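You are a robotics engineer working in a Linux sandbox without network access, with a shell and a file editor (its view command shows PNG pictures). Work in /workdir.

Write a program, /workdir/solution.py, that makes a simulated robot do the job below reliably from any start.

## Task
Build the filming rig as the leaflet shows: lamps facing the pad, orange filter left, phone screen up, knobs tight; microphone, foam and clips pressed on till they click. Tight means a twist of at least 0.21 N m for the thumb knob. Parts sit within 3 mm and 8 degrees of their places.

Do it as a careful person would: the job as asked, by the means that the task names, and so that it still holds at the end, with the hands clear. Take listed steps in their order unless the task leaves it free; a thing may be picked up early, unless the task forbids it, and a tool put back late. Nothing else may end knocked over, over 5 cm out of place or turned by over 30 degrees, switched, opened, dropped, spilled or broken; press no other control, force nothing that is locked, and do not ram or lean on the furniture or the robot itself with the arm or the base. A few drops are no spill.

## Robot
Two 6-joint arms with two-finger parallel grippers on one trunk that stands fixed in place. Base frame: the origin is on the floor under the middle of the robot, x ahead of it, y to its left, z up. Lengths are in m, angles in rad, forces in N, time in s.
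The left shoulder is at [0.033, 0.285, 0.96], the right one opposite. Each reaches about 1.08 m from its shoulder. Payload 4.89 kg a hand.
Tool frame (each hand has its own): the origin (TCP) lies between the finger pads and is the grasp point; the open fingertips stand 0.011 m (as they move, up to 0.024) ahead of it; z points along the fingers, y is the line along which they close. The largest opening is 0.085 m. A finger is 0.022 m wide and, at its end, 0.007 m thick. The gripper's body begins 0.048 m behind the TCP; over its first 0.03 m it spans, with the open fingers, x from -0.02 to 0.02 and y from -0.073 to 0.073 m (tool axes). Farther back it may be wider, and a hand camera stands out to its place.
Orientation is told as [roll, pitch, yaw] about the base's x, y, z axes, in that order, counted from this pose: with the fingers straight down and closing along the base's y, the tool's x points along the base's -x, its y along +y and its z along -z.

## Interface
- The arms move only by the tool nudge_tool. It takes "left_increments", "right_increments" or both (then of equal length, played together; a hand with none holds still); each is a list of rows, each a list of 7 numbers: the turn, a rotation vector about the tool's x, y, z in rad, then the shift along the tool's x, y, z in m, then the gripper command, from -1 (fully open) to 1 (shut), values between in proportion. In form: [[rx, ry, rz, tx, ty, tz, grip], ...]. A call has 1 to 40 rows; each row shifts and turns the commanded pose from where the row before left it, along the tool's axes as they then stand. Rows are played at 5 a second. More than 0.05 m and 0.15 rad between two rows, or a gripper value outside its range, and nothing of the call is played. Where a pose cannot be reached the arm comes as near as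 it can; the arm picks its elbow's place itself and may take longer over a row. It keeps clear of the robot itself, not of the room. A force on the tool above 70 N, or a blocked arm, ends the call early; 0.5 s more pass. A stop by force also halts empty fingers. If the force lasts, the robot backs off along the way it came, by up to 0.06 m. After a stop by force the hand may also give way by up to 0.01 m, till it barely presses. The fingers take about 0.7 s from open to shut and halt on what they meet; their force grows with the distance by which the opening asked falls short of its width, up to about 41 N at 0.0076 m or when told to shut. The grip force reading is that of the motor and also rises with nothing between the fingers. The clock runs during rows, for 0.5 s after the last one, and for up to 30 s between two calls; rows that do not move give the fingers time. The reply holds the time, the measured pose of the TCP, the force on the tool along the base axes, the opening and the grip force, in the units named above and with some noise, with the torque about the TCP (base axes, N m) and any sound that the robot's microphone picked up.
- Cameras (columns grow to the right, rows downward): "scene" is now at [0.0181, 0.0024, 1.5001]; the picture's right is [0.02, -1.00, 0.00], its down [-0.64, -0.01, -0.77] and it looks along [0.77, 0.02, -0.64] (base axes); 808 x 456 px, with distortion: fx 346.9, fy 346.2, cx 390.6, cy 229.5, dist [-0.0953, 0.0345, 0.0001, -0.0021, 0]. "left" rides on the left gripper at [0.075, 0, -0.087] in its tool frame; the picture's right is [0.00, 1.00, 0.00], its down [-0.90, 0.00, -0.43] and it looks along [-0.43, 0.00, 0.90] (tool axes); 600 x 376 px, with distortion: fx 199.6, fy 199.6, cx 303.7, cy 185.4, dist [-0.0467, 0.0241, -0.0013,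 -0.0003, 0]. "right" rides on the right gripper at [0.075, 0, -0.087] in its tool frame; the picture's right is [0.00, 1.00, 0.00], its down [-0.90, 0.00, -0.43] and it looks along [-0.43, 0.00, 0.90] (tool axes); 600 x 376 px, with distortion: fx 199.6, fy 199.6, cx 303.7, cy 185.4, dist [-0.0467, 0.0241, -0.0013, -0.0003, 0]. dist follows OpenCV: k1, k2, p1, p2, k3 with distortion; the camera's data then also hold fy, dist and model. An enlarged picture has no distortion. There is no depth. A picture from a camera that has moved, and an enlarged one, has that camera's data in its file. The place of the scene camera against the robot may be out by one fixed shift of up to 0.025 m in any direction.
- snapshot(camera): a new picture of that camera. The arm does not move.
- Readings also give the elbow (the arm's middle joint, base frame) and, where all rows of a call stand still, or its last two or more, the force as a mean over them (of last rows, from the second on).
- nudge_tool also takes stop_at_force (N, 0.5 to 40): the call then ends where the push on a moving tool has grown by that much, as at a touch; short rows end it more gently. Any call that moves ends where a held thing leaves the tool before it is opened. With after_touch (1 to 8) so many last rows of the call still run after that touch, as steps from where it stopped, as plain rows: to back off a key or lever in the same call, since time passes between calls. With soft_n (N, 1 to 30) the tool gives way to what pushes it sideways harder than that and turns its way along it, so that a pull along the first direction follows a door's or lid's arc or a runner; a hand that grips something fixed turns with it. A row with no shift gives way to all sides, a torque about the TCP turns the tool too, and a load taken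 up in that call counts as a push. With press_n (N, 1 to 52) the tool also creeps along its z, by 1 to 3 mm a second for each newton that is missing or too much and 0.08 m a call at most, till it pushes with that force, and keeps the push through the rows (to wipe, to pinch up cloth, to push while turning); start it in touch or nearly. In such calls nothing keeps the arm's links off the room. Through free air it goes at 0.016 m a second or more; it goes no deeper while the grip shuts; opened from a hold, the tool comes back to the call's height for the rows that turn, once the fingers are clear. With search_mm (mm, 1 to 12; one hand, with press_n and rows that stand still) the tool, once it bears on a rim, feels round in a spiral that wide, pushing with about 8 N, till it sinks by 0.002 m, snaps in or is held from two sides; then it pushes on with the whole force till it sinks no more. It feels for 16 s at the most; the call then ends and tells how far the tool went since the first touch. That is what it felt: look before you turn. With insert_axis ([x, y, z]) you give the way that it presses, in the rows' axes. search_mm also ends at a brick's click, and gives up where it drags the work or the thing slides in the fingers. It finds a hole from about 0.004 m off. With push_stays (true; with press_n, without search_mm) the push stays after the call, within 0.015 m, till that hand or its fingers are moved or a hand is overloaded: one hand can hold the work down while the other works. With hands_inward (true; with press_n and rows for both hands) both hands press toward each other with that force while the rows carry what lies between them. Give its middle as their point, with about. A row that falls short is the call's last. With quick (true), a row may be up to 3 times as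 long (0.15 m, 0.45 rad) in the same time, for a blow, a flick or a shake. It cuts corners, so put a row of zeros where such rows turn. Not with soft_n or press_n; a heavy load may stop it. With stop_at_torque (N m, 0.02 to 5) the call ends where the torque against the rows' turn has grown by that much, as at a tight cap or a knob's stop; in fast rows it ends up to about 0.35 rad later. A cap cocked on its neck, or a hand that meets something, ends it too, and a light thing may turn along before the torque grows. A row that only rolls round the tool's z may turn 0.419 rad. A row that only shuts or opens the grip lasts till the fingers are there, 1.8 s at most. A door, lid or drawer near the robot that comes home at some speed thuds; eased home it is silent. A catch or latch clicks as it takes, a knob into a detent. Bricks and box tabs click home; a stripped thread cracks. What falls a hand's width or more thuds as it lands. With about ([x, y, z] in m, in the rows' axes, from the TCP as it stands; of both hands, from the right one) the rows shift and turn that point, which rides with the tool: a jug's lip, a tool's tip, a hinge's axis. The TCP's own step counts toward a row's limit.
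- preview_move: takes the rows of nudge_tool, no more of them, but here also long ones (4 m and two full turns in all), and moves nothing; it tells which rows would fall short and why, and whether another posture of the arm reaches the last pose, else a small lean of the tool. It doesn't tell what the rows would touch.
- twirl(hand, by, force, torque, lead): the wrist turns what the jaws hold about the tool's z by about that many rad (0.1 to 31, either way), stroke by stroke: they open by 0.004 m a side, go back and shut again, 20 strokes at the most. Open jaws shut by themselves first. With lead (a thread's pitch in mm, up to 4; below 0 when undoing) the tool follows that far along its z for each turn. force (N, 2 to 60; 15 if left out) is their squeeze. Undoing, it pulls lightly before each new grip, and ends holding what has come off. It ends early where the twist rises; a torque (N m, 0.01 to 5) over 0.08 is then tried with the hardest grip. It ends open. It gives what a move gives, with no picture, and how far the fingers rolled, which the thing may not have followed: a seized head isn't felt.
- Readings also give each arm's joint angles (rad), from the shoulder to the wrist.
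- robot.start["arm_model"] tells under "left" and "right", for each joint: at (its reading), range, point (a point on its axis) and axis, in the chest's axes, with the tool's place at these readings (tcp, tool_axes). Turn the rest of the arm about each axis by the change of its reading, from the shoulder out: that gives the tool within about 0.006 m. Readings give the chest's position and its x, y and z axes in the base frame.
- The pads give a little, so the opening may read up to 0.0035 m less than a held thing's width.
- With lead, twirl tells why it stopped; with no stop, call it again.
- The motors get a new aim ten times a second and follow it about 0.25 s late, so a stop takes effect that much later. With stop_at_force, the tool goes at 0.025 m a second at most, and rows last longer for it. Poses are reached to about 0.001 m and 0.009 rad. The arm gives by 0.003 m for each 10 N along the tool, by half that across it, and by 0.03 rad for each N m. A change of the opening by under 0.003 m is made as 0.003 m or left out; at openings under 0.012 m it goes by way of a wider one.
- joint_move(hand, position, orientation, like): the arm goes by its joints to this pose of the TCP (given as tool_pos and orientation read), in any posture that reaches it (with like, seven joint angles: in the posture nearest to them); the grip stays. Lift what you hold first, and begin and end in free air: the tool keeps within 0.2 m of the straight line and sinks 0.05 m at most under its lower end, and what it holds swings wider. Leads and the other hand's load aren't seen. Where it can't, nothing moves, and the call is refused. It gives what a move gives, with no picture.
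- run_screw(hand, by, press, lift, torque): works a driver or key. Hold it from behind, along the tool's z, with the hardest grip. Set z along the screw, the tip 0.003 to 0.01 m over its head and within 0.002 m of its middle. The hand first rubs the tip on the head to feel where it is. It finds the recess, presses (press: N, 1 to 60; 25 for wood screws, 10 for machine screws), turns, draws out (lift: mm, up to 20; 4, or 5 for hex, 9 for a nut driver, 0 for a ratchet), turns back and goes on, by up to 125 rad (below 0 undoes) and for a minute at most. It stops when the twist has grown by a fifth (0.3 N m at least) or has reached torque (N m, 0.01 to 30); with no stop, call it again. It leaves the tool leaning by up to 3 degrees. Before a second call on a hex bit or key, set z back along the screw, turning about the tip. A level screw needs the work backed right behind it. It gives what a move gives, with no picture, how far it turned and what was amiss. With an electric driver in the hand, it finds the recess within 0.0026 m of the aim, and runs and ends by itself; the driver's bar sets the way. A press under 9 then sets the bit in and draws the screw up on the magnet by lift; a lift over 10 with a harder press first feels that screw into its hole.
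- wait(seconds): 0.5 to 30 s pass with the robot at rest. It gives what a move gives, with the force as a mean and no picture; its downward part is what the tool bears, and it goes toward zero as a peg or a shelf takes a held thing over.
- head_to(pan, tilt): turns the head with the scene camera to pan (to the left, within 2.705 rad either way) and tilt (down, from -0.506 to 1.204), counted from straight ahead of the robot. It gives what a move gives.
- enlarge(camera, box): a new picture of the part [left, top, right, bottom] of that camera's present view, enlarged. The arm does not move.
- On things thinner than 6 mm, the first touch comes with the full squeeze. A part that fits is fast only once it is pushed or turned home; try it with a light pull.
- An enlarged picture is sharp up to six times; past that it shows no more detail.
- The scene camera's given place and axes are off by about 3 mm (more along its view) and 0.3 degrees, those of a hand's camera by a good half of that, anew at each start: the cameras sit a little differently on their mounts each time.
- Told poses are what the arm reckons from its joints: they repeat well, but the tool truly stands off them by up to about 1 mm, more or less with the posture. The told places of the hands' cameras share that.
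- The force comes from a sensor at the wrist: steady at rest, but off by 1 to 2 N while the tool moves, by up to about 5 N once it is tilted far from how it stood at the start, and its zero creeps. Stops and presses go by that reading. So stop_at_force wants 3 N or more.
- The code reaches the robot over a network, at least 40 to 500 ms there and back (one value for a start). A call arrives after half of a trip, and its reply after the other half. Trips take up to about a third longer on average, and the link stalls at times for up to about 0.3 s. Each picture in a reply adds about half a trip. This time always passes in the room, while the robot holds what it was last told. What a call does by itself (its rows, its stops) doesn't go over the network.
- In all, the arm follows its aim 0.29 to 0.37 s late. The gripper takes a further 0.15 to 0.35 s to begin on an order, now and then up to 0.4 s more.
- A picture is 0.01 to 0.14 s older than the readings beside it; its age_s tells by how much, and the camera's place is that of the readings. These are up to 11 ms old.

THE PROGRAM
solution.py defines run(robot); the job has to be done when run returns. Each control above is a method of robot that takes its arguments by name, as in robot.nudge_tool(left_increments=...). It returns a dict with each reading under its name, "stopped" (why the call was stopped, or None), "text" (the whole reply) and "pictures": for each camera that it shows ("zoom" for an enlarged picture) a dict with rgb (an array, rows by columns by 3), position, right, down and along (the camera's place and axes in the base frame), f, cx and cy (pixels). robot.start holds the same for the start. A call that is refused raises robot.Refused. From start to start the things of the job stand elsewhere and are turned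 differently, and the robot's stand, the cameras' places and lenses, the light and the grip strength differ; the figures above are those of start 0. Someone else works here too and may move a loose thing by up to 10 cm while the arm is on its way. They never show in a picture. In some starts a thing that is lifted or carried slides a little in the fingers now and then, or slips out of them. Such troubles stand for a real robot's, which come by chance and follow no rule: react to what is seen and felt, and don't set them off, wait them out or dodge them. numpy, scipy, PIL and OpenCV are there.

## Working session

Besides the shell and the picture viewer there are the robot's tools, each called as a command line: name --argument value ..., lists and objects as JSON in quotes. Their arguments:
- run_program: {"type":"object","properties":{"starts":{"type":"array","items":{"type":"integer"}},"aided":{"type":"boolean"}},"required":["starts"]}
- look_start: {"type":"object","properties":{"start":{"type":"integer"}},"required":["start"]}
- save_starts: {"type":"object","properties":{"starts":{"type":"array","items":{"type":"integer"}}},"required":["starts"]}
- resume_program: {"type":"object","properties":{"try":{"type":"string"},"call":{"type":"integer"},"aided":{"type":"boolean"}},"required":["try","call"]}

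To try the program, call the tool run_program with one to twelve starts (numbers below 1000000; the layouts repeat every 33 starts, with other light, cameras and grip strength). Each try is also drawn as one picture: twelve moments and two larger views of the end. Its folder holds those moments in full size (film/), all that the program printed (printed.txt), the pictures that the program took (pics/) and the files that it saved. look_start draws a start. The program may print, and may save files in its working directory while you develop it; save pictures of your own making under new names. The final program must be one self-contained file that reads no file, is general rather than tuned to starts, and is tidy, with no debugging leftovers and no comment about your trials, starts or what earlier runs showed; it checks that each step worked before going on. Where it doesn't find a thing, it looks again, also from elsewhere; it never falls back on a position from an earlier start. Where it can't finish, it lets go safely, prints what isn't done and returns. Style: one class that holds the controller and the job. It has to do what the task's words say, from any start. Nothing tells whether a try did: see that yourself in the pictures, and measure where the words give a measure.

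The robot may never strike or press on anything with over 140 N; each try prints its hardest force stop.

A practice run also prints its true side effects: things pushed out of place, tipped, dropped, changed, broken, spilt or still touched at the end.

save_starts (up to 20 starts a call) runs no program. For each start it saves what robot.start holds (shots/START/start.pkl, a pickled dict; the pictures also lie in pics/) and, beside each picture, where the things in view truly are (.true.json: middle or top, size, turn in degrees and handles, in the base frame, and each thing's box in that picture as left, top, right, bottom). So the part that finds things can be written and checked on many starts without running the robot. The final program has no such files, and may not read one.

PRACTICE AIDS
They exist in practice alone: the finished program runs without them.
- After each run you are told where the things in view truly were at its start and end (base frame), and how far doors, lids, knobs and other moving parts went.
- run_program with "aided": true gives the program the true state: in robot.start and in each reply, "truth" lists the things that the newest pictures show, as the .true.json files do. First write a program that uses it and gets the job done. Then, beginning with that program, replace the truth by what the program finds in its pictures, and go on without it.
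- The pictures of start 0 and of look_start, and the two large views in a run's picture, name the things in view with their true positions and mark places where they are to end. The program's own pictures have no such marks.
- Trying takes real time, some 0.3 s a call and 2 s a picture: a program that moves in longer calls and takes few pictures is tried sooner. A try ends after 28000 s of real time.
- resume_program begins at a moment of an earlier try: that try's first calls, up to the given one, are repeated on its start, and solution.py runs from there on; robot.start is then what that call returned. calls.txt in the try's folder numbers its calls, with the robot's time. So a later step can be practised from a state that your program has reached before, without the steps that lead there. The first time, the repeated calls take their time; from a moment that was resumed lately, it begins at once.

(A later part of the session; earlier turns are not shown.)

```bash
cd /workdir; cat src/a_geom.py src/b_shapes.py
```

```text
"""Builds the overhead filming rig of the leaflet with two arms.

Parts are found by matching solid models to the pictures of the hand cameras. Grips and paths are
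planned against those models, tumbled parts are stood up by regripping, every part is measured
in the hand before it is fitted, and every step is checked by feel and by sight.
Shapes are given in mm, everything else is in m and rad. Poses are 4 x 4 matrices.
"""
from itertools import islice, product
from types import SimpleNamespace as Record

import cv2
import numpy as np
from scipy.spatial import ConvexHull, cKDTree
from scipy.spatial.transform import Rotation

MM = 0.001
X, Y, Z = np.eye(3)
DOWN = np.diag([-1.0, 1.0, -1.0])
TABLE, MAT = 0.74, 0.748
TONES = ("red", "orange", "yellow", "green", "blue", "white", "dark", "black", "hole", "slate", "felt", "brass", "steel")


# ---------------------------------------------------------------- poses

def rot(vector):
    return Rotation.from_rotvec(vector).as_matrix()


def rotvec(matrix):
    return Rotation.from_matrix(matrix).as_rotvec()


def pose(position=(0, 0, 0), turn=None):
    T = np.eye(4)
    T[:3, 3] = position
    if turn is not None:
        T[:3, :3] = turn
    return T


def inv(T):
    out = np.zeros(np.shape(T))
    out[..., :3, :3] = np.swapaxes(T[..., :3, :3], -1, -2)
    out[..., :3, 3] = -np.einsum("...ji,...j->...i", T[..., :3, :3], T[..., :3, 3])
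    out[..., 3, 3] = 1
    return out


def place(T, points):
    """Points carried by one pose or by a stack of poses."""
    points = np.asarray(points, float)
    if points.ndim == 1:
        return T[..., :3, :3] @ points + T[..., :3, 3]
    return points @ np.swapaxes(T[..., :3, :3], -1, -2) + T[..., None, :3, 3]


def shifted(T, offset):
    out = np.array(T)
    out[..., :3, 3] += offset
    return out


def unit(v):
    return v / np.maximum(np.linalg.norm(v, axis=-1, keepdims=True), 1e-12)


def angle(a, b):
    return np.arccos(np.clip(np.sum(unit(a) * unit(b), -1), -1, 1))


def turn_onto(a, b):
    """The smallest rotation that takes direction a to direction b."""
    axis = np.cross(a, b)
    if np.linalg.norm(axis) < 1e-9:
        axis = np.cross(a, X if abs(a[0]) < 0.9 else Y)
    return rot(unit(axis) * angle(a, b))


# ---------------------------------------------------------------- solid models

def box(xs, ys, zs, tone, radius=0.0, pillow=False):
    """A block whose upright edges may be rounded; a pillow is rounded on all edges."""
    if pillow:
        layers = [(radius * (1 - np.cos(a)), radius * (1 - np.sin(a))) for a in np.radians([0, 30, 60, 90])]
        return np.vstack([box((xs[0] + i, xs[1] - i), (ys[0] + i, ys[1] - i), (zs[0] + j, zs[1] - j), tone,
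                              radius - 0.9 * i)[0] for i, j in layers]), tone
    if radius:
        outline = [(cx + radius * np.cos(a), cy + radius * np.sin(a))
                   for k, (cx, cy) in enumerate([(xs[1] - radius, ys[1] - radius), (xs[0] + radius, ys[1] - radius),
                                                 (xs[0] + radius, ys[0] + radius), (xs[1] - radius, ys[0] + radius)])
                   for a in (k + np.array([0, 1 / 3, 2 / 3, 1])) * np.pi / 2]
    else:
        outline = [(x, y) for x in xs for y in ys]
    return np.array([(x, y, z) for x, y in outline for z in zs]) * MM, tone


def lathe(profile, tone, at=(0, 0)):
    """A convex body of revolution from (radius, z) pairs."""
    turns = np.arange(24) * np.pi / 12
    return np.array([(at[0] + r * np.cos(a), at[1] + r * np.sin(a), z) for r, z in profile for a in turns]) * MM, tone


def panel(xs, ys, zs, normal, tone):
    """A rectangular opening or marking on a face; one of the three ranges is a single number."""
    spans = [np.broadcast_to(s, 2) for s in (xs, ys, zs)]
    a, b = [k for k in range(3) if not normal[k]]
    corners = np.tile([float(s[0]) for s in spans], (4, 1))
    corners[[1, 2], a], corners[[2, 3], b] = spans[a][1], spans[b][1]
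    return corners * MM, normal, tone


def disc(radius, z, normal, tone, at=(0, 0)):
    """A round opening or marking on a level face."""
    return lathe([(radius, z)], tone, at)[0], normal, tone


def both(width):
    return -width, width


def span(a, b):
    return min(a, b), max(a, b)


def depths(shape, points):
    """How far each point lies outside of each solid of the shape (below zero: inside)."""
    return np.maximum.reduceat(points @ shape.planes[:, :3].T + shape.planes[:, 3], shape.first, axis=-1)


def hidden(shape, points, eye, shrink=0.25 * MM):
    """Which points have the shape between them and the eye."""
    a = points @ shape.planes[:, :3].T + shape.planes[:, 3] + shrink
    b = (eye - points) @ shape.planes[:, :3].T
    t = -a / np.where(np.abs(b) < 1e-12, 1e-12, b)
    enter = np.maximum.reduceat(np.where(b < -1e-12, t, 0), shape.first, axis=1)
    leave = np.minimum.reduceat(np.where(b < -1e-12, 1, t), shape.first, axis=1)
    return (np.maximum(enter, 0) < np.minimum(leave, 1)).any(1)


def along_edge(a, b, pitch):
    count = max(1, round(np.linalg.norm(b - a) / pitch))
    return a + (b - a) * (np.arange(count)[:, None] + 0.5) / count


def make_shape(solids, marks=(), pitch=2.0):
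    """Planes, edge samples and coloured surface samples of a union of convex solids."""
    pitch *= MM
    hulls = [ConvexHull(points) for points, _ in solids]
    planes = [np.unique(hull.equations.round(7) + 0.0, axis=0) for hull in hulls]
    shape = Record(planes=np.vstack(planes), first=np.cumsum([0] + [len(p) for p in planes[:-1]]),
                   solids=[points for points, _ in solids], tones=[tone for _, tone in solids], pitch=pitch, aspects={})
    shape.corners = np.vstack(shape.solids)
    shape.low, shape.high = shape.corners.min(0), shape.corners.max(0)
    shape.middle = (shape.low + shape.high) / 2
    shape.radius = np.linalg.norm(shape.corners - shape.middle, axis=1).max()
    tones = np.array(shape.tones)
    random = np.random.default_rng(0)
    edges, skin = [], []
    for k, hull in enumerate(hulls):
        normals = hull.equations[:, :3]
        for i, corners in enumerate(hull.points[hull.simplices]):
            area = np.linalg.norm(np.cross(corners[1] - corners[0], corners[2] - corners[0])) / 2
            count = int(area / (1.5 * pitch) ** 2 + random.random())
            skin += [(p, normals[i], tones[k]) for p in random.dirichlet([1, 1, 1], count) @ corners]
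            for j, other in enumerate(hull.neighbors[i]):
                n1, n2 = normals[i], normals[other]
                if other < i or n1 @ n2 > 0.9999:
                    continue
                a, b = np.delete(corners, j, 0)
                if np.linalg.norm(b - a) < 0.45 * pitch * random.random():
                    continue
                points = along_edge(a, b, pitch)
                on1, on2 = unit(n1 * (n1 @ n2) - n2), unit(n2 * (n1 @ n2) - n1)
                over1, over2, beyond = (depths(shape, points + 0.1 * MM * v) < 0 for v in (n1 + on1, n2 + on2, n1 + n2))
                for p, c1, c2, c3 in zip(points, over1, over2, beyond):
                    flush = c1.any() != c2.any() and not c3.any()
                    if c1.any() and c2.any() or flush and tones[(c1 | c2).argmax()] <= tones[k]:
                        continue
                    face1, face2 = (n2 if c1.any() else n1), (n1 if c2.any() else n2)
                    edges.append((p, p, unit(b - a), face1, face2, n1 @ n2 < 0.75, 0.5 if c3.any() else 1.0))
    skin = [s for s in skin if depths(shape, s[0] + 0.1 * MM * s[1]).min() > 0]
    for outline, normal, tone in marks:
        middle = outline.mean(0)
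        for a, b in zip(outline, np.roll(outline, -1, 0)):
            edges += [(p, p + 1.5 * MM * normal, unit(b - a), normal, normal, True, 1.0) for p in along_edge(a, b, pitch)]
        outward = np.cross(np.roll(outline, -1, 0) - outline, normal)
        outward *= np.sign(np.sum(outward * (outline - middle), 1))[:, None]
        skin = [(p, n, tone if n @ normal > 0.9 and abs((p - middle) @ normal) < 2 * MM
                 and (np.sum((p - outline) * outward, 1) < 0).all() else old) for p, n, old in skin]
    shape.edge, shape.probe, shape.tangent, shape.face1, shape.face2, shape.sharp, shape.weight = map(np.array, zip(*edges))
    shape.skin, shape.skin_normal, shape.skin_tone = map(np.array, zip(*[(p, n, TONES.index(t)) for p, n, t in skin]))
    return shape


# Places on the base, whose x runs to the rig's right and y to its back.
PAD_AT, RING_AT, SHOE_AT, SOCKET_AT = (0, -10), (55, 64.3), (85, -50), (110, 30)


def part_shapes():
    """The parts, each with z up as it stands in the rig and its origin under its middle."""
    sides = (-1, 1)
    base = [box(both(134.8), both(84.9), (0, 8), "slate", 2), lathe([(11, 8), (11, 25)], "slate", RING_AT)]
    base_marks = [disc(7.8, 25, Z, "slate", RING_AT), disc(6.4, 23.6, Z, "hole", RING_AT)]
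    for s in sides:
        shoe, socket = SHOE_AT[0] * s, SOCKET_AT[0] * s
        base += [box(span(29.85 * s, 33.85 * s), (-69.9, 49.9), (8, 12), "slate"),
                 box(both(29.85), span(PAD_AT[1] + 56.1 * s, PAD_AT[1] + 59.9 * s), (8, 12), "slate"),
                 box((socket - 15.85, socket + 15.85), (14.15, 45.85), (8, 39.5), "slate", 3),
                 box((shoe - 13.55, shoe + 13.55), (-39.8, -36.7), (8, 14.7), "steel")]
        base_marks.append(panel((socket - 10.3, socket + 10.3), (19.7, 40.3), 39, Z, "hole"))
        for t in sides:
            base += [box(span(shoe + 10.5 * t, shoe + 13.55 * t), (-62.2, -39.8), (8, 12.5), "steel"),
                     box(span(shoe + 6.75 * t, shoe + 13.55 * t), (-59.2, -39.8), (12.5, 14.7), "steel")]

    lamp = [box((-16, 10), both(19.85), (9.2, 49), "dark", 2), box(both(6), both(6), (3.1, 9.2), "dark"),
            box(both(10), both(10), (0, 3.1), "steel", 2), box((10, 16.3), both(19.85), (9.2, 12), "dark")]
    lamp += [box((10, 16.3), span(18.1 * s, 19.85 * s), (12, 49), "dark") for s in sides]
    lamp += [box((14.3, 16.3), span(15.1 * s, 18.1 * s), (12, 46), "dark") for s in sides]
    lamp_marks = [panel((-12.1, 0.05), both(14), 49, Z, "hole"), panel(10, both(15.2), (14.7, 46.3), X, "white")]

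    bridge = [box(span(56 * s, 65 * s), both(31.4), (0, 7.5), "red") for s in sides]
    for s in sides:
        bridge += [box(span(65 * s, 124.4 * s), both(13), (0, 7.5), "red", 3),
                   box(both(56), span(21 * s, 31.4 * s), (0, 7.5), "red"),
                   box(span(63.2 * s, 65.9 * s), both(31.4), (7.5, 12.3), "red")]
        for t in sides:
            bridge += [box(span(18.1 * s, 63.2 * s), span(28.7 * t, 31.4 * t), (7.5, 12.3), "red"),
                       box(span(31 * s, 49 * s), span(31.4 * t, 35.9 * t), (0, 3.3), "red")]
    bridge_marks = [disc(4.6, z, n, "hole", (SOCKET_AT[0] * s, 0)) for s in sides for z, n in ((7.5, Z), (0, -Z))]

    def gel(tone):
        return make_shape([box(both(1.55), both(17.45), (0, 42.6), tone), box(both(1.55), both(17.45), (42.6, 52), "black")])

    return {
        "base": make_shape(base, base_marks, 3),
        "pad": make_shape([box(both(29.1), both(55.2), (0, 13), "white", 2.5, True)],
                          [panel(both(27), span(a * s, b * s), 13, Z, "red")
                           for s in sides for a, b in ((30.1, 31.8), (35, 40.9), (44, 45.9))], 3),
        "microphone": make_shape([lathe([(5, 0), (6, 1), (6, 15)], "steel"), lathe([(8.9, 15), (8.9, 70)], "black"),
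                                  lathe([(7.1, 70), (7.1, 85.8), (5.4, 87.6)], "steel")]),
        "foam": make_shape([lathe([(15, 0), (15, 24), (12, 30), (6, 34)], "red")], [disc(9, 0, -Z, "red")]),
        "lamp": make_shape(lamp, lamp_marks),
        "battery": make_shape([box(both(5.4), both(13.35), (0, 31.2), "white"),
                               box(both(5.4), both(13.35), (31.2, 37.8), "green")]),
        "orange filter": gel("orange"),
        "blue filter": gel("blue"),
        "upright": make_shape([box(both(9.85), both(9.85), (0, 149.7), "steel"),
                               lathe([(4, 149.7), (4, 170.6), (3, 171.6)], "steel")], pitch=3),
        "bridge": make_shape(bridge, bridge_marks, 3),
        "knob": make_shape([lathe([(8, 0), (8, 6.5)], "dark"), lathe([(15.9, 6.5), (15.9, 18.5)], "dark")],
                           [disc(4.2, 18.5, Z, "hole")]),
        "phone": make_shape([box(both(62.5), both(28), (0, 9), "steel", 2.5, True)],
                            [panel(both(59.8), both(25.6), 9, Z, "black")], 3),
        "clip": make_shape([box(both(8), both(35.5), (14.2, 18), "yellow")]
                           + [box(both(8), span(32.3 * s, 35.5 * s), (0, 14.2), "yellow") for s in sides]),
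    }


def fixture_shapes():
    """The parts of a hand that its camera sees, and what else stands on the table."""
    outline = [(s * (5.95 + 5 * np.cos(a)), 6 + 5 * np.sin(a)) for s in (-1, 1) for a in np.radians([0, 30, 60, 90])]
    outline += [(-10.95, -26.35), (10.95, -26.35)]
    tips = [(np.array([(x, s * y, z) for x, z in outline for y in ys]) * MM, tone)
            for s in (-1, 1) for ys, tone in (((42.6, 44.1), "black"), ((44.1, 49.2), "steel"))]

    def stand(x, y, length, width, height):
        return box((x - length / 2, x + length / 2), (y - width / 2, y + width / 2), (8, 8 + height), "brass")

    def tray(side, stands):
        stands += [stand(120, 100 * side, 33, 33, 16), stand(-35, 15 * side, 45, 15, 12)]
        return make_shape([box(both(155), both(140), (0, 8), "brass")] + stands, [panel(both(150), both(135), 8, Z, "felt")], 5)

    wedge = np.array([(x, y, z) for x, z in ((0, 0), (60, 129), (125, 269), (200, 0)) for y in range(-300, 301, 100)]) * MM
    finger = [(np.array([(x, y, z - 11) for x, z in outline for y in (0, 7)]) * MM, "black"),
              box(both(7.5), (7, 14), (-45, -8), "black"), box(both(19.5), (1, 30), (-75, -38), "black")]
    return {"finger": make_shape(finger, pitch=5), "palm": make_shape([box(both(20), both(38), (-130, -48), "black")], pitch=10),
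            "arm": make_shape([box((-110, 400), both(110), (-450, 40), "black")], pitch=50),
            "fingertips": make_shape(tips, pitch=1), "leaflet": make_shape([(wedge, "white")], pitch=10),
            "left tray": tray(-1, [stand(x, 100, 12, 18, 10) for x in (-95, 95)]),
            "right tray": tray(1, [stand(110, -90, 26, 26, 14)] + [stand(x, -90, 12, 36, 8) for x in (-90, -10)])}
```

```bash
cd /workdir; cat src/c_vision.py src/d_arm.py
```

```text
# ---------------------------------------------------------------- pictures

KEEN0, KEEN1 = 0.004, 0.03


def project(view, points):
    """Pixels and depths of points in an undistorted view."""
    local = (points - view.pose[:3, 3]) @ view.pose[:3, :3]
    depth = np.maximum(local[..., 2], 1e-3)
    return local[..., :2] / depth[..., None] * view.f + view.centre, depth


def in_frame(view, pixels, border=2):
    height, width = view.rgb.shape[:2]
    inside = (pixels > border) & (pixels + border < np.array([width - 1, height - 1], np.float32))
    return inside[..., 0] & inside[..., 1]


def unblocked(view, points, others):
    """Which points none of the other things, given as (shape, pose), hide."""
    eye, free = view.pose[:3, 3], np.ones(len(points), bool)
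    if not len(points):
        return free
    middle = points.mean(0)
    spread, sight = np.linalg.norm(points - middle, axis=1).max(), eye - middle
    for shape, T in list(others) + view.blockers:
        offset = place(T, shape.middle) - middle
        if np.linalg.norm(offset - sight * np.clip(offset @ sight / (sight @ sight), 0, 1)) < shape.radius + spread:
            back = inv(T)
            free &= ~hidden(shape, place(back, points), place(back, eye), -0.2 * MM)
    return free


def visible_edges(shape, T, view, others=(), most=None):
    """Indices of the edge samples that the view shows."""
    eye = place(inv(T), view.pose[:3, 3])
    sight = unit(eye - shape.edge)
    front1, front2 = np.sum(sight * shape.face1, 1), np.sum(sight * shape.face2, 1)
    shown = np.where(shape.sharp, np.maximum(front1, front2) > 0.02, front1 * front2 < 0)
    index = np.flatnonzero(shown & (np.abs(np.sum(sight * shape.tangent, 1)) < 0.97))
    index = index[in_frame(view, project(view, place(T, shape.edge[index]))[0], 4)]
    if most and len(index) > most:
        index = index[np.linspace(0, len(index) - 1, most).astype(int)]
    index = index[~hidden(shape, shape.probe[index], eye)]
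    return index[unblocked(view, place(T, shape.edge[index]), others)]


def edge_profiles(shape, T, view, reach, others):
    """Looks across each model edge that the view shows, that far, for sharp edges in the picture; soft shadows count little.

    Gives the edges' points, their directions across, and for each step of one grain that way an edge's strength and exact offset.
    """
    index = visible_edges(shape, T, view, others, 400)
    if len(index) < 3:
        return []
    points, tangents = place(T, shape.edge[index]), shape.tangent[index] @ T[:3, :3].T
    normals, (pixels, depth) = unit(np.cross(points - view.pose[:3, 3], tangents)), project(view, points)
    grain = depth / view.f
    across, along = (project(view, points + grain[:, None] * way)[0] - pixels for way in (normals, tangents))
    count = int(reach / np.median(grain)) + 10
    steps = np.arange(-count, count + 1)
    grid = pixels[:, None] + steps[:, None] * across[:, None]
    levels = sum(cv2.remap(view.sharp, (grid + slide * unit(along)[:, None]).astype(np.float32), None, cv2.INTER_LINEAR,
                           borderMode=cv2.BORDER_REPLICATE)
                 for slide in np.linspace(-1, 1, 4) * max(2, 0.8 * MM / np.median(grain)))
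    change = np.gradient(levels, axis=1)
    slope = np.linalg.norm(change, axis=2)
    contrast = (slope - np.linalg.norm(cv2.GaussianBlur(change, (17, 1), 4), axis=2)) / levels.mean(2)
    before, after = np.roll(slope, 1, 1), np.roll(slope, -1, 1)
    strength = np.sqrt(np.clip((contrast - KEEN0) / KEEN1, 0, 1)) * ((slope >= before) & (slope > after) & (np.abs(steps) < count - 3))
    offset = steps + 0.5 * (after - before) / np.maximum(2 * slope - before - after, 1e-3)
    return [Record(points=points, normals=normals, grain=grain, weight=shape.weight[index], strength=strength,
                   offset=offset * grain[:, None])]


def moved_by(T, move, pivot):
    """The pose after a shift and a turn about the pivot, given as six numbers."""
    return pose(pivot + move[:3], rot(move[3:])) @ shifted(T, -pivot)


def vote(profiles, pivot, spread):
    """The move that brings most model edges onto edges of the pictures; the spread's columns span the likely moves."""
    random, best = np.random.default_rng(3), np.zeros((1, 6))
    for blur, scale, tries, count in ((0.7 * MM, 1.2, 2000, 12), (0.45 * MM, 0.35, 100, 5), (0.3 * MM, 0.12, 100, 1)):
        moves = np.vstack([best, np.repeat(best, tries, 0) + scale * random.normal(size=(tries * len(best), 6))])
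        scores = -0.006 * sum(p.weight.sum() for p in profiles) * np.sum(moves ** 2, 1)
        for p in profiles:
            width, size = max(blur / np.median(p.grain), 0.8), p.strength.shape[1]
            fits = np.minimum(2.5 * width * cv2.GaussianBlur(p.strength, (2 * int(3 * width) + 1, 1), width), 1)
            J = np.c_[p.normals, np.cross(p.points - pivot, p.normals)] @ spread / p.grain[:, None]
            cells = np.clip(moves.astype(np.float32) @ J.T.astype(np.float32) + size / 2, 0, size - 1).astype(np.int32)
            scores += fits.take(cells + size * np.arange(len(J), dtype=np.int32)) @ p.weight.astype(np.float32)
        best = moves[np.argsort(-scores)[:count]]
    return spread @ best[0]


def refine(shape, T, views, sigma, others=(), axes=np.eye(3), pivot=None):
    """Fits the pose to the edges in the views; sigma is its freedom (three shifts, three turns about the pivot, in axes).

    Gives the pose and the share of the model's edges that the pictures confirm.
    """
    prior, pivot = T, shape.middle if pivot is None else pivot
    spread = np.kron(np.eye(2), axes) * sigma
    stiffness = np.linalg.inv(spread @ spread.T)
    for number, reach in enumerate((3 * max(sigma[:3]), 1.2 * MM, 0.7 * MM, 0.5 * MM)):
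        profiles = [p for view in views for p in edge_profiles(shape, T, view, reach, others)]
        if sum(len(p.points) for p in profiles) < 8:
            return T, 0.0
        if not number:
            T = moved_by(T, vote(profiles, place(T, pivot), spread), place(T, pivot))
            continue
        for p in profiles:
            picks = (p.strength * np.exp(-0.7 * (p.offset / np.maximum(reach, 2 * p.grain[:, None])) ** 2)).argmax(1)
            p.offset, p.strength = (values[np.arange(len(picks)), picks] for values in (p.offset, p.strength))
        points, normals, grain, weight, strength, offset = map(np.concatenate, zip(*[vars(p).values() for p in profiles]))
        middle, noise, move = place(T, pivot), np.hypot(0.15 * MM, 0.5 * grain), np.zeros(6)
        J = np.c_[normals, np.cross(points - middle, normals)]
        drift = np.r_[middle - place(prior, pivot), rotvec(T[:3, :3] @ prior[:3, :3].T)]
        for _ in range(4):
            trust = weight * strength / (1 + ((offset - J @ move) / np.maximum(0.4 * reach, noise)) ** 2) ** 2 / (4 * noise) ** 2
            move = np.linalg.solve(J.T @ (J * trust[:, None]) + stiffness, J.T @ (trust * offset) - stiffness @ drift)
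        T = moved_by(T, move, middle)
    return T, np.sum(weight * strength * (np.abs(offset - J @ move) < 3 * noise)) / weight.sum()


def insight(shape, T, view, others, pivot):
    """How firmly the edges near the pivot that a view would show pin the pose down (shifts, then turns about the pivot)."""
    index = visible_edges(shape, T, view, others)
    points = place(T, shape.edge[index])
    rays = points - view.pose[:3, 3]
    normals = unit(np.cross(rays, shape.tangent[index] @ T[:3, :3].T))
    noise = np.linalg.norm(rays, axis=1) / 80 * np.hypot(1, np.linalg.norm(points - pivot, axis=1) / 0.04)
    J = np.c_[normals, np.cross(points - pivot, normals)] * (shape.weight[index] / noise)[:, None]
    return J.T @ J


def tone_maps(level):
    """How well each pixel fits each of the TONES: 50 for a good fit, -50 for none."""
    def within(value, low, high, blur):
        return np.clip(np.minimum(value - low, high - value) / blur, -1, 1)

    red, blue = (np.log((level[..., k] - 10) / (level[..., 1] - 10)) for k in (0, 2))
    light = level.max(2) - 20
    light /= max(np.percentile(light, 80), 120)
    grey = np.minimum(within(red, -0.3, 0.16, 0.06), within(blue, -0.1, 0.4, 0.06))
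    cool = np.minimum(within(blue - red, 0.02, 0.7, 0.1), within(light, 0.25, 9, 0.15))
    ripple = cv2.blur(np.abs(level[..., 1] / cv2.GaussianBlur(level[..., 1], (0, 0), 2) - 1), (5, 5))
    smooth = np.maximum(within(cv2.erode(ripple, np.ones((7, 7))), -9, 0.012, 0.005), -0.5)
    fits = {
        "red": (within(red, 0.36, 9, 0.12), within(blue, -0.35, 9, 0.1)),
        "orange": (within(red, 0.33, 1.1, 0.1), within(blue, -9, -0.55, 0.15)),
        "yellow": (within(red + blue, -9, -0.22, 0.15), within(red, -0.12, 0.33, 0.06)),
        "green": (within(red, -9, -0.22, 0.12), within(blue, -9, 0.0, 0.06)),
        "blue": (within(red, -9, -0.36, 0.12), within(blue, 0.05, 9, 0.06)),
        "white": (within(red - blue, -0.15, 0.14, 0.08), within(red, -0.1, 0.1, 0.06), 0.6 * within(light, 0.4, 9, 0.4)),
        "dark": (grey, np.maximum(within(light, -9, 0.7, 0.3), -0.3), smooth),
        "black": (grey, within(light, -9, 0.42, 0.25)),
        "hole": (2 * within(light, -9, 0.2, 0.12),),
        "slate": (cool,),
        "felt": (cool,),
        "brass": (within(red - blue, 0.15, 9, 0.15),),
        "steel": (0.3 * within(red - blue, -0.3, 0.35, 0.1),),
    }
    return (50 * np.stack([np.min(fits[tone], 0) for tone in TONES], -1)).astype(np.int8)


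def grain_map(level):
    """The direction of clear edges at each pixel, as cosine and sine of twice its angle, weighted from 0 to 1."""
    dx, dy = (cv2.Sobel(level, -1, k, 1 - k) / level.mean(2, keepdims=True) / 8 for k in (1, 0))
    xx, yy, xy = (dx * dx).sum(2), (dy * dy).sum(2), (dx * dy).sum(2)
    grain = cv2.GaussianBlur(np.dstack([yy - xx, -2 * xy]), (0, 0), 1.2)
    grain /= np.maximum(np.linalg.norm(grain, axis=2), cv2.GaussianBlur(xx + yy, (0, 0), 4) + 0.002)[..., None]
    return grain


def make_view(picture, camera, blockers=()):
    """An undistorted picture with its camera's pose, prepared for matching."""
    level = picture["rgb"].astype(np.float32) + 20
    view = Record(rgb=picture["rgb"], pose=camera, f=float(picture["f"]), centre=np.array([picture["cx"], picture["cy"]]) - 0.5,
                  sharp=cv2.GaussianBlur(level, (0, 0), 0.7), soft=cv2.GaussianBlur(level, (0, 0), 1.5),
                  blockers=list(blockers), free=np.ones(level.shape[:2], np.uint8))
    view.tones, view.grain = tone_maps(view.sharp), grain_map(view.sharp)
    for shape, T in blockers:
        cover(view, shape.solids, T)
    return view


def cover(view, solids, T):
    """Marks the pixels that these solids account for."""
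    for points in solids:
        pixels, depth = project(view, place(T, points))
        if np.sum(depth > 0.02) > 2:
            cv2.fillConvexPoly(view.free, cv2.convexHull(pixels[depth > 0.02].round().astype(np.int32)), 0)


def told_pose(picture):
    axes = np.array([picture["right"], picture["down"], picture["along"]], float).T
    return pose(picture["position"], Rotation.from_matrix(axes).as_matrix())


# ---------------------------------------------------------------- arms and hands

SIDE = {"left": -1.0, "right": 1.0}
SHOULDER = np.array([0.06, -0.42, 0.96])
UPPER_ARM, FOREARM, OFFSET, WRIST, HAND = 0.425, 0.392, 0.134, 0.1, 0.242
FULL_OPEN = 0.085


def joints_of(hand, T):
    """Elbow-up joint angles for tool poses, and the wrist's distance from the shoulder."""
    mirror = np.array([1, SIDE[hand], 1])
    x, z = T[..., :3, 0] * mirror, T[..., :3, 2] * mirror
    wrist = T[..., :3, 3] * mirror - SHOULDER - HAND * z
    q1 = np.arctan2(wrist[..., 1], wrist[..., 0]) - np.arcsin(np.minimum(OFFSET / np.hypot(wrist[..., 0], wrist[..., 1]), 1))
    out = np.stack([np.cos(q1), np.sin(q1), 0 * q1], -1)
    inward = np.cross(Z, out)
    link = unit(np.cross(z, inward))
    end = wrist - WRIST * link
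    ahead, up = np.sum(end * out, -1), end[..., 2]
    stretch = np.hypot(ahead, up)
    q3 = np.arccos(np.clip((stretch ** 2 - UPPER_ARM ** 2 - FOREARM ** 2) / (2 * UPPER_ARM * FOREARM), -1, 1))
    q2 = np.arctan2(ahead, up) - np.arctan2(FOREARM * np.sin(q3), UPPER_ARM + FOREARM * np.cos(q3))
    q4 = q2 + q3 + np.pi / 2 - np.arctan2(np.sum(link * out, -1), link[..., 2])
    q6 = np.arctan2(np.sum(np.cross(x, link) * z, -1), -np.sum(link * x, -1))
    return np.stack([q1, q2, q3, q4, angle(z, -inward), q6], -1), stretch


def arm_at(hand, q):
    """Tool poses for joint angles, and the centres of balls that cover the arm's links."""
    q1, q2, q3, q4, q5, q6 = (q[..., k, None] for k in range(6))
    out = np.concatenate([np.cos(q1), np.sin(q1), 0 * q1], -1)
    inward = np.cross(Z, out)

    def slope(a):
        return np.sin(a) * out + np.cos(a) * Z

    elbow = SHOULDER + UPPER_ARM * slope(q2)
    end = elbow + FOREARM * slope(q2 + q3)
    link = slope(q2 + q3 - q4 + np.pi / 2)
    knuckle = end + OFFSET * inward
    wrist = knuckle + WRIST * link
    z = np.sin(q5) * slope(q2 + q3 - q4 + np.pi) - np.cos(q5) * inward
    x = -np.cos(q6) * link - np.sin(q6) * np.cross(z, link)
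    mirror = np.array([1, SIDE[hand], 1])
    T = np.zeros(q.shape[:-1] + (4, 4))
    T[..., :3, :] = np.stack([x * mirror, np.cross(z * mirror, x * mirror), z * mirror, (wrist + HAND * z) * mirror], -1)
    T[..., 3, 3] = 1
    balls = [end + (elbow - end) * k for k in (0, 0.15, 0.3, 0.5)] + [end - 0.02 * inward, end + 0.065 * inward]
    balls += [knuckle - 0.02 * link, knuckle + 0.04 * link, wrist - 0.02 * z, wrist + 0.04 * z]
    return T, np.stack(balls, -2) * mirror


LINK_RADIUS = 0.056


def reach_room(hand, T):
    """How far tool poses are from the limits of the arm, in m or its like (below zero: beyond)."""
    q, stretch = joints_of(hand, T)
    return np.min([0.812 - stretch, stretch - 0.3, 0.15 * (3.0 - np.abs(q[..., 5])),
                   0.15 * (1.2 - np.abs(q[..., 4] - np.pi / 2))], 0)


def tip_reach(opening):
    """How far the fingertips stand ahead of the tool's origin."""
    return np.sqrt(0.0575 ** 2 - (opening / 2 - 0.0055) ** 2) - 0.033


def hand_balls(opening):
    """Balls (x, y, z, radius) that cover the hand; the first FINGER_BALLS are its fingertips."""
    half, tip = opening / 2 / MM, tip_reach(opening) / MM
    finger = [(x, half + y, tip - z, 0) for x, z in ((-10, 0), (0, 0), (10, 0), (-11, 2), (11, 2)) for y in (0, 7.3)]
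    finger += [(x, half + 3.7, tip - z, 3.7) for x in (-7.3, 0, 7.3) for z in (4, 11, 18, 26, 33)]
    finger += [(x, half + 9.5, tip - z, 4) for x in (-3.5, 3.5) for z in (12, 21, 30)]
    inner, outer = np.array([half + 7.5, tip - 45]), np.array([half + 24, tip - 51])
    links = [(x, *(inner + k * ([13, -89] - inner)), 8) for x in (-11, 0, 11) for k in (0, 0.3, 0.6)]
    links += [(x, *(outer + k * ([64, -70 - 0.26 * opening / MM] - outer)), 9)
              for x in (-6, 6) for k in (0, 0.25, 0.5, 0.75, 1)]
    links += [(0, half + 14, tip - 42, 9), (0, 45, -92, 14)]
    fingers = [(x, s * y, z, r) for group in (finger, links) for s in (-1, 1) for x, y, z, r in group]
    body = [(0, y, z, r) for y, z, r in ((-10, -70, 21), (10, -70, 21), (-18, -92, 28), (18, -92, 28))]
    body += [(0, 0, z, 42) for z in (-125, -150, -175)] + [(-38, y, z, 19) for y in (-8, 8) for z in (-98, -116)]
    body += [(84, 0, -106, 25), (60, 0, -118, 12)]
    return np.array(fingers + body) * MM


FINGER_BALLS = 62
HAND_MIDDLE, HAND_RADIUS = np.array([0, 0, -0.09]), 0.135


def line(A, B, step=0.02):
    """Poses on the straight way from A to B, without A."""
    shift, turn = B[:3, 3] - A[:3, 3], rotvec(B[:3, :3] @ A[:3, :3].T)
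    count = int(max(np.linalg.norm(shift) / step, np.linalg.norm(turn) / (5 * step))) + 1
    return np.array([pose(A[:3, 3] + k * shift, rot(k * turn) @ A[:3, :3]) for k in np.arange(1, count + 1) / count])


def swing(hand, A, B):
    """Poses on the way from A to B by the joints, without A; it starts and ends gently."""
    qa, qb = joints_of(hand, A)[0], joints_of(hand, B)[0]
    probe = arm_at(hand, np.linspace(qa, qb, 21))[0]
    steps = inv(probe[:-1]) @ probe[1:]
    count = int(26 * max(np.linalg.norm(steps[:, :3, 3], axis=1).max() / 0.045,
                         np.linalg.norm(rotvec(steps[:, :3, :3]), axis=1).max() / 0.14)) + 1
    share = np.arange(1, count + 1) / count
    share -= 0.045 * np.sin(2 * np.pi * share)
    return np.concatenate([arm_at(hand, qa + share[:-1, None] * (qb - qa))[0], B[None]])


def raised(hand, T, height):
    """The pose that much higher, drawn in toward the shoulder as far as reach demands."""
    inward = unit((SHOULDER * [1, SIDE[hand], 1] - T[:3, 3]) * [1, 1, 0])
    options = np.array([shifted(T, height * Z + back * inward) for back in np.arange(0, 0.3, 0.01)])
    return options[np.argmax(reach_room(hand, options) >= min(0.004, reach_room(hand, T)))]


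def gap_to(shape, T, points, radii, far=0.05):
    """The distance of each ball from a thing, counted up to far."""
    local = place(inv(T), points)
    gaps = np.linalg.norm(np.maximum(np.maximum(shape.low - local, local - shape.high), 0), axis=-1) - radii
    near = gaps < far
    exact = depths(shape, local[near]).min(-1) - np.broadcast_to(radii, gaps.shape)[near]
    gaps[near] = np.where(exact + np.broadcast_to(radii, gaps.shape)[near] > 0, np.maximum(exact, gaps[near]), exact)
    return np.minimum(gaps, far)
```

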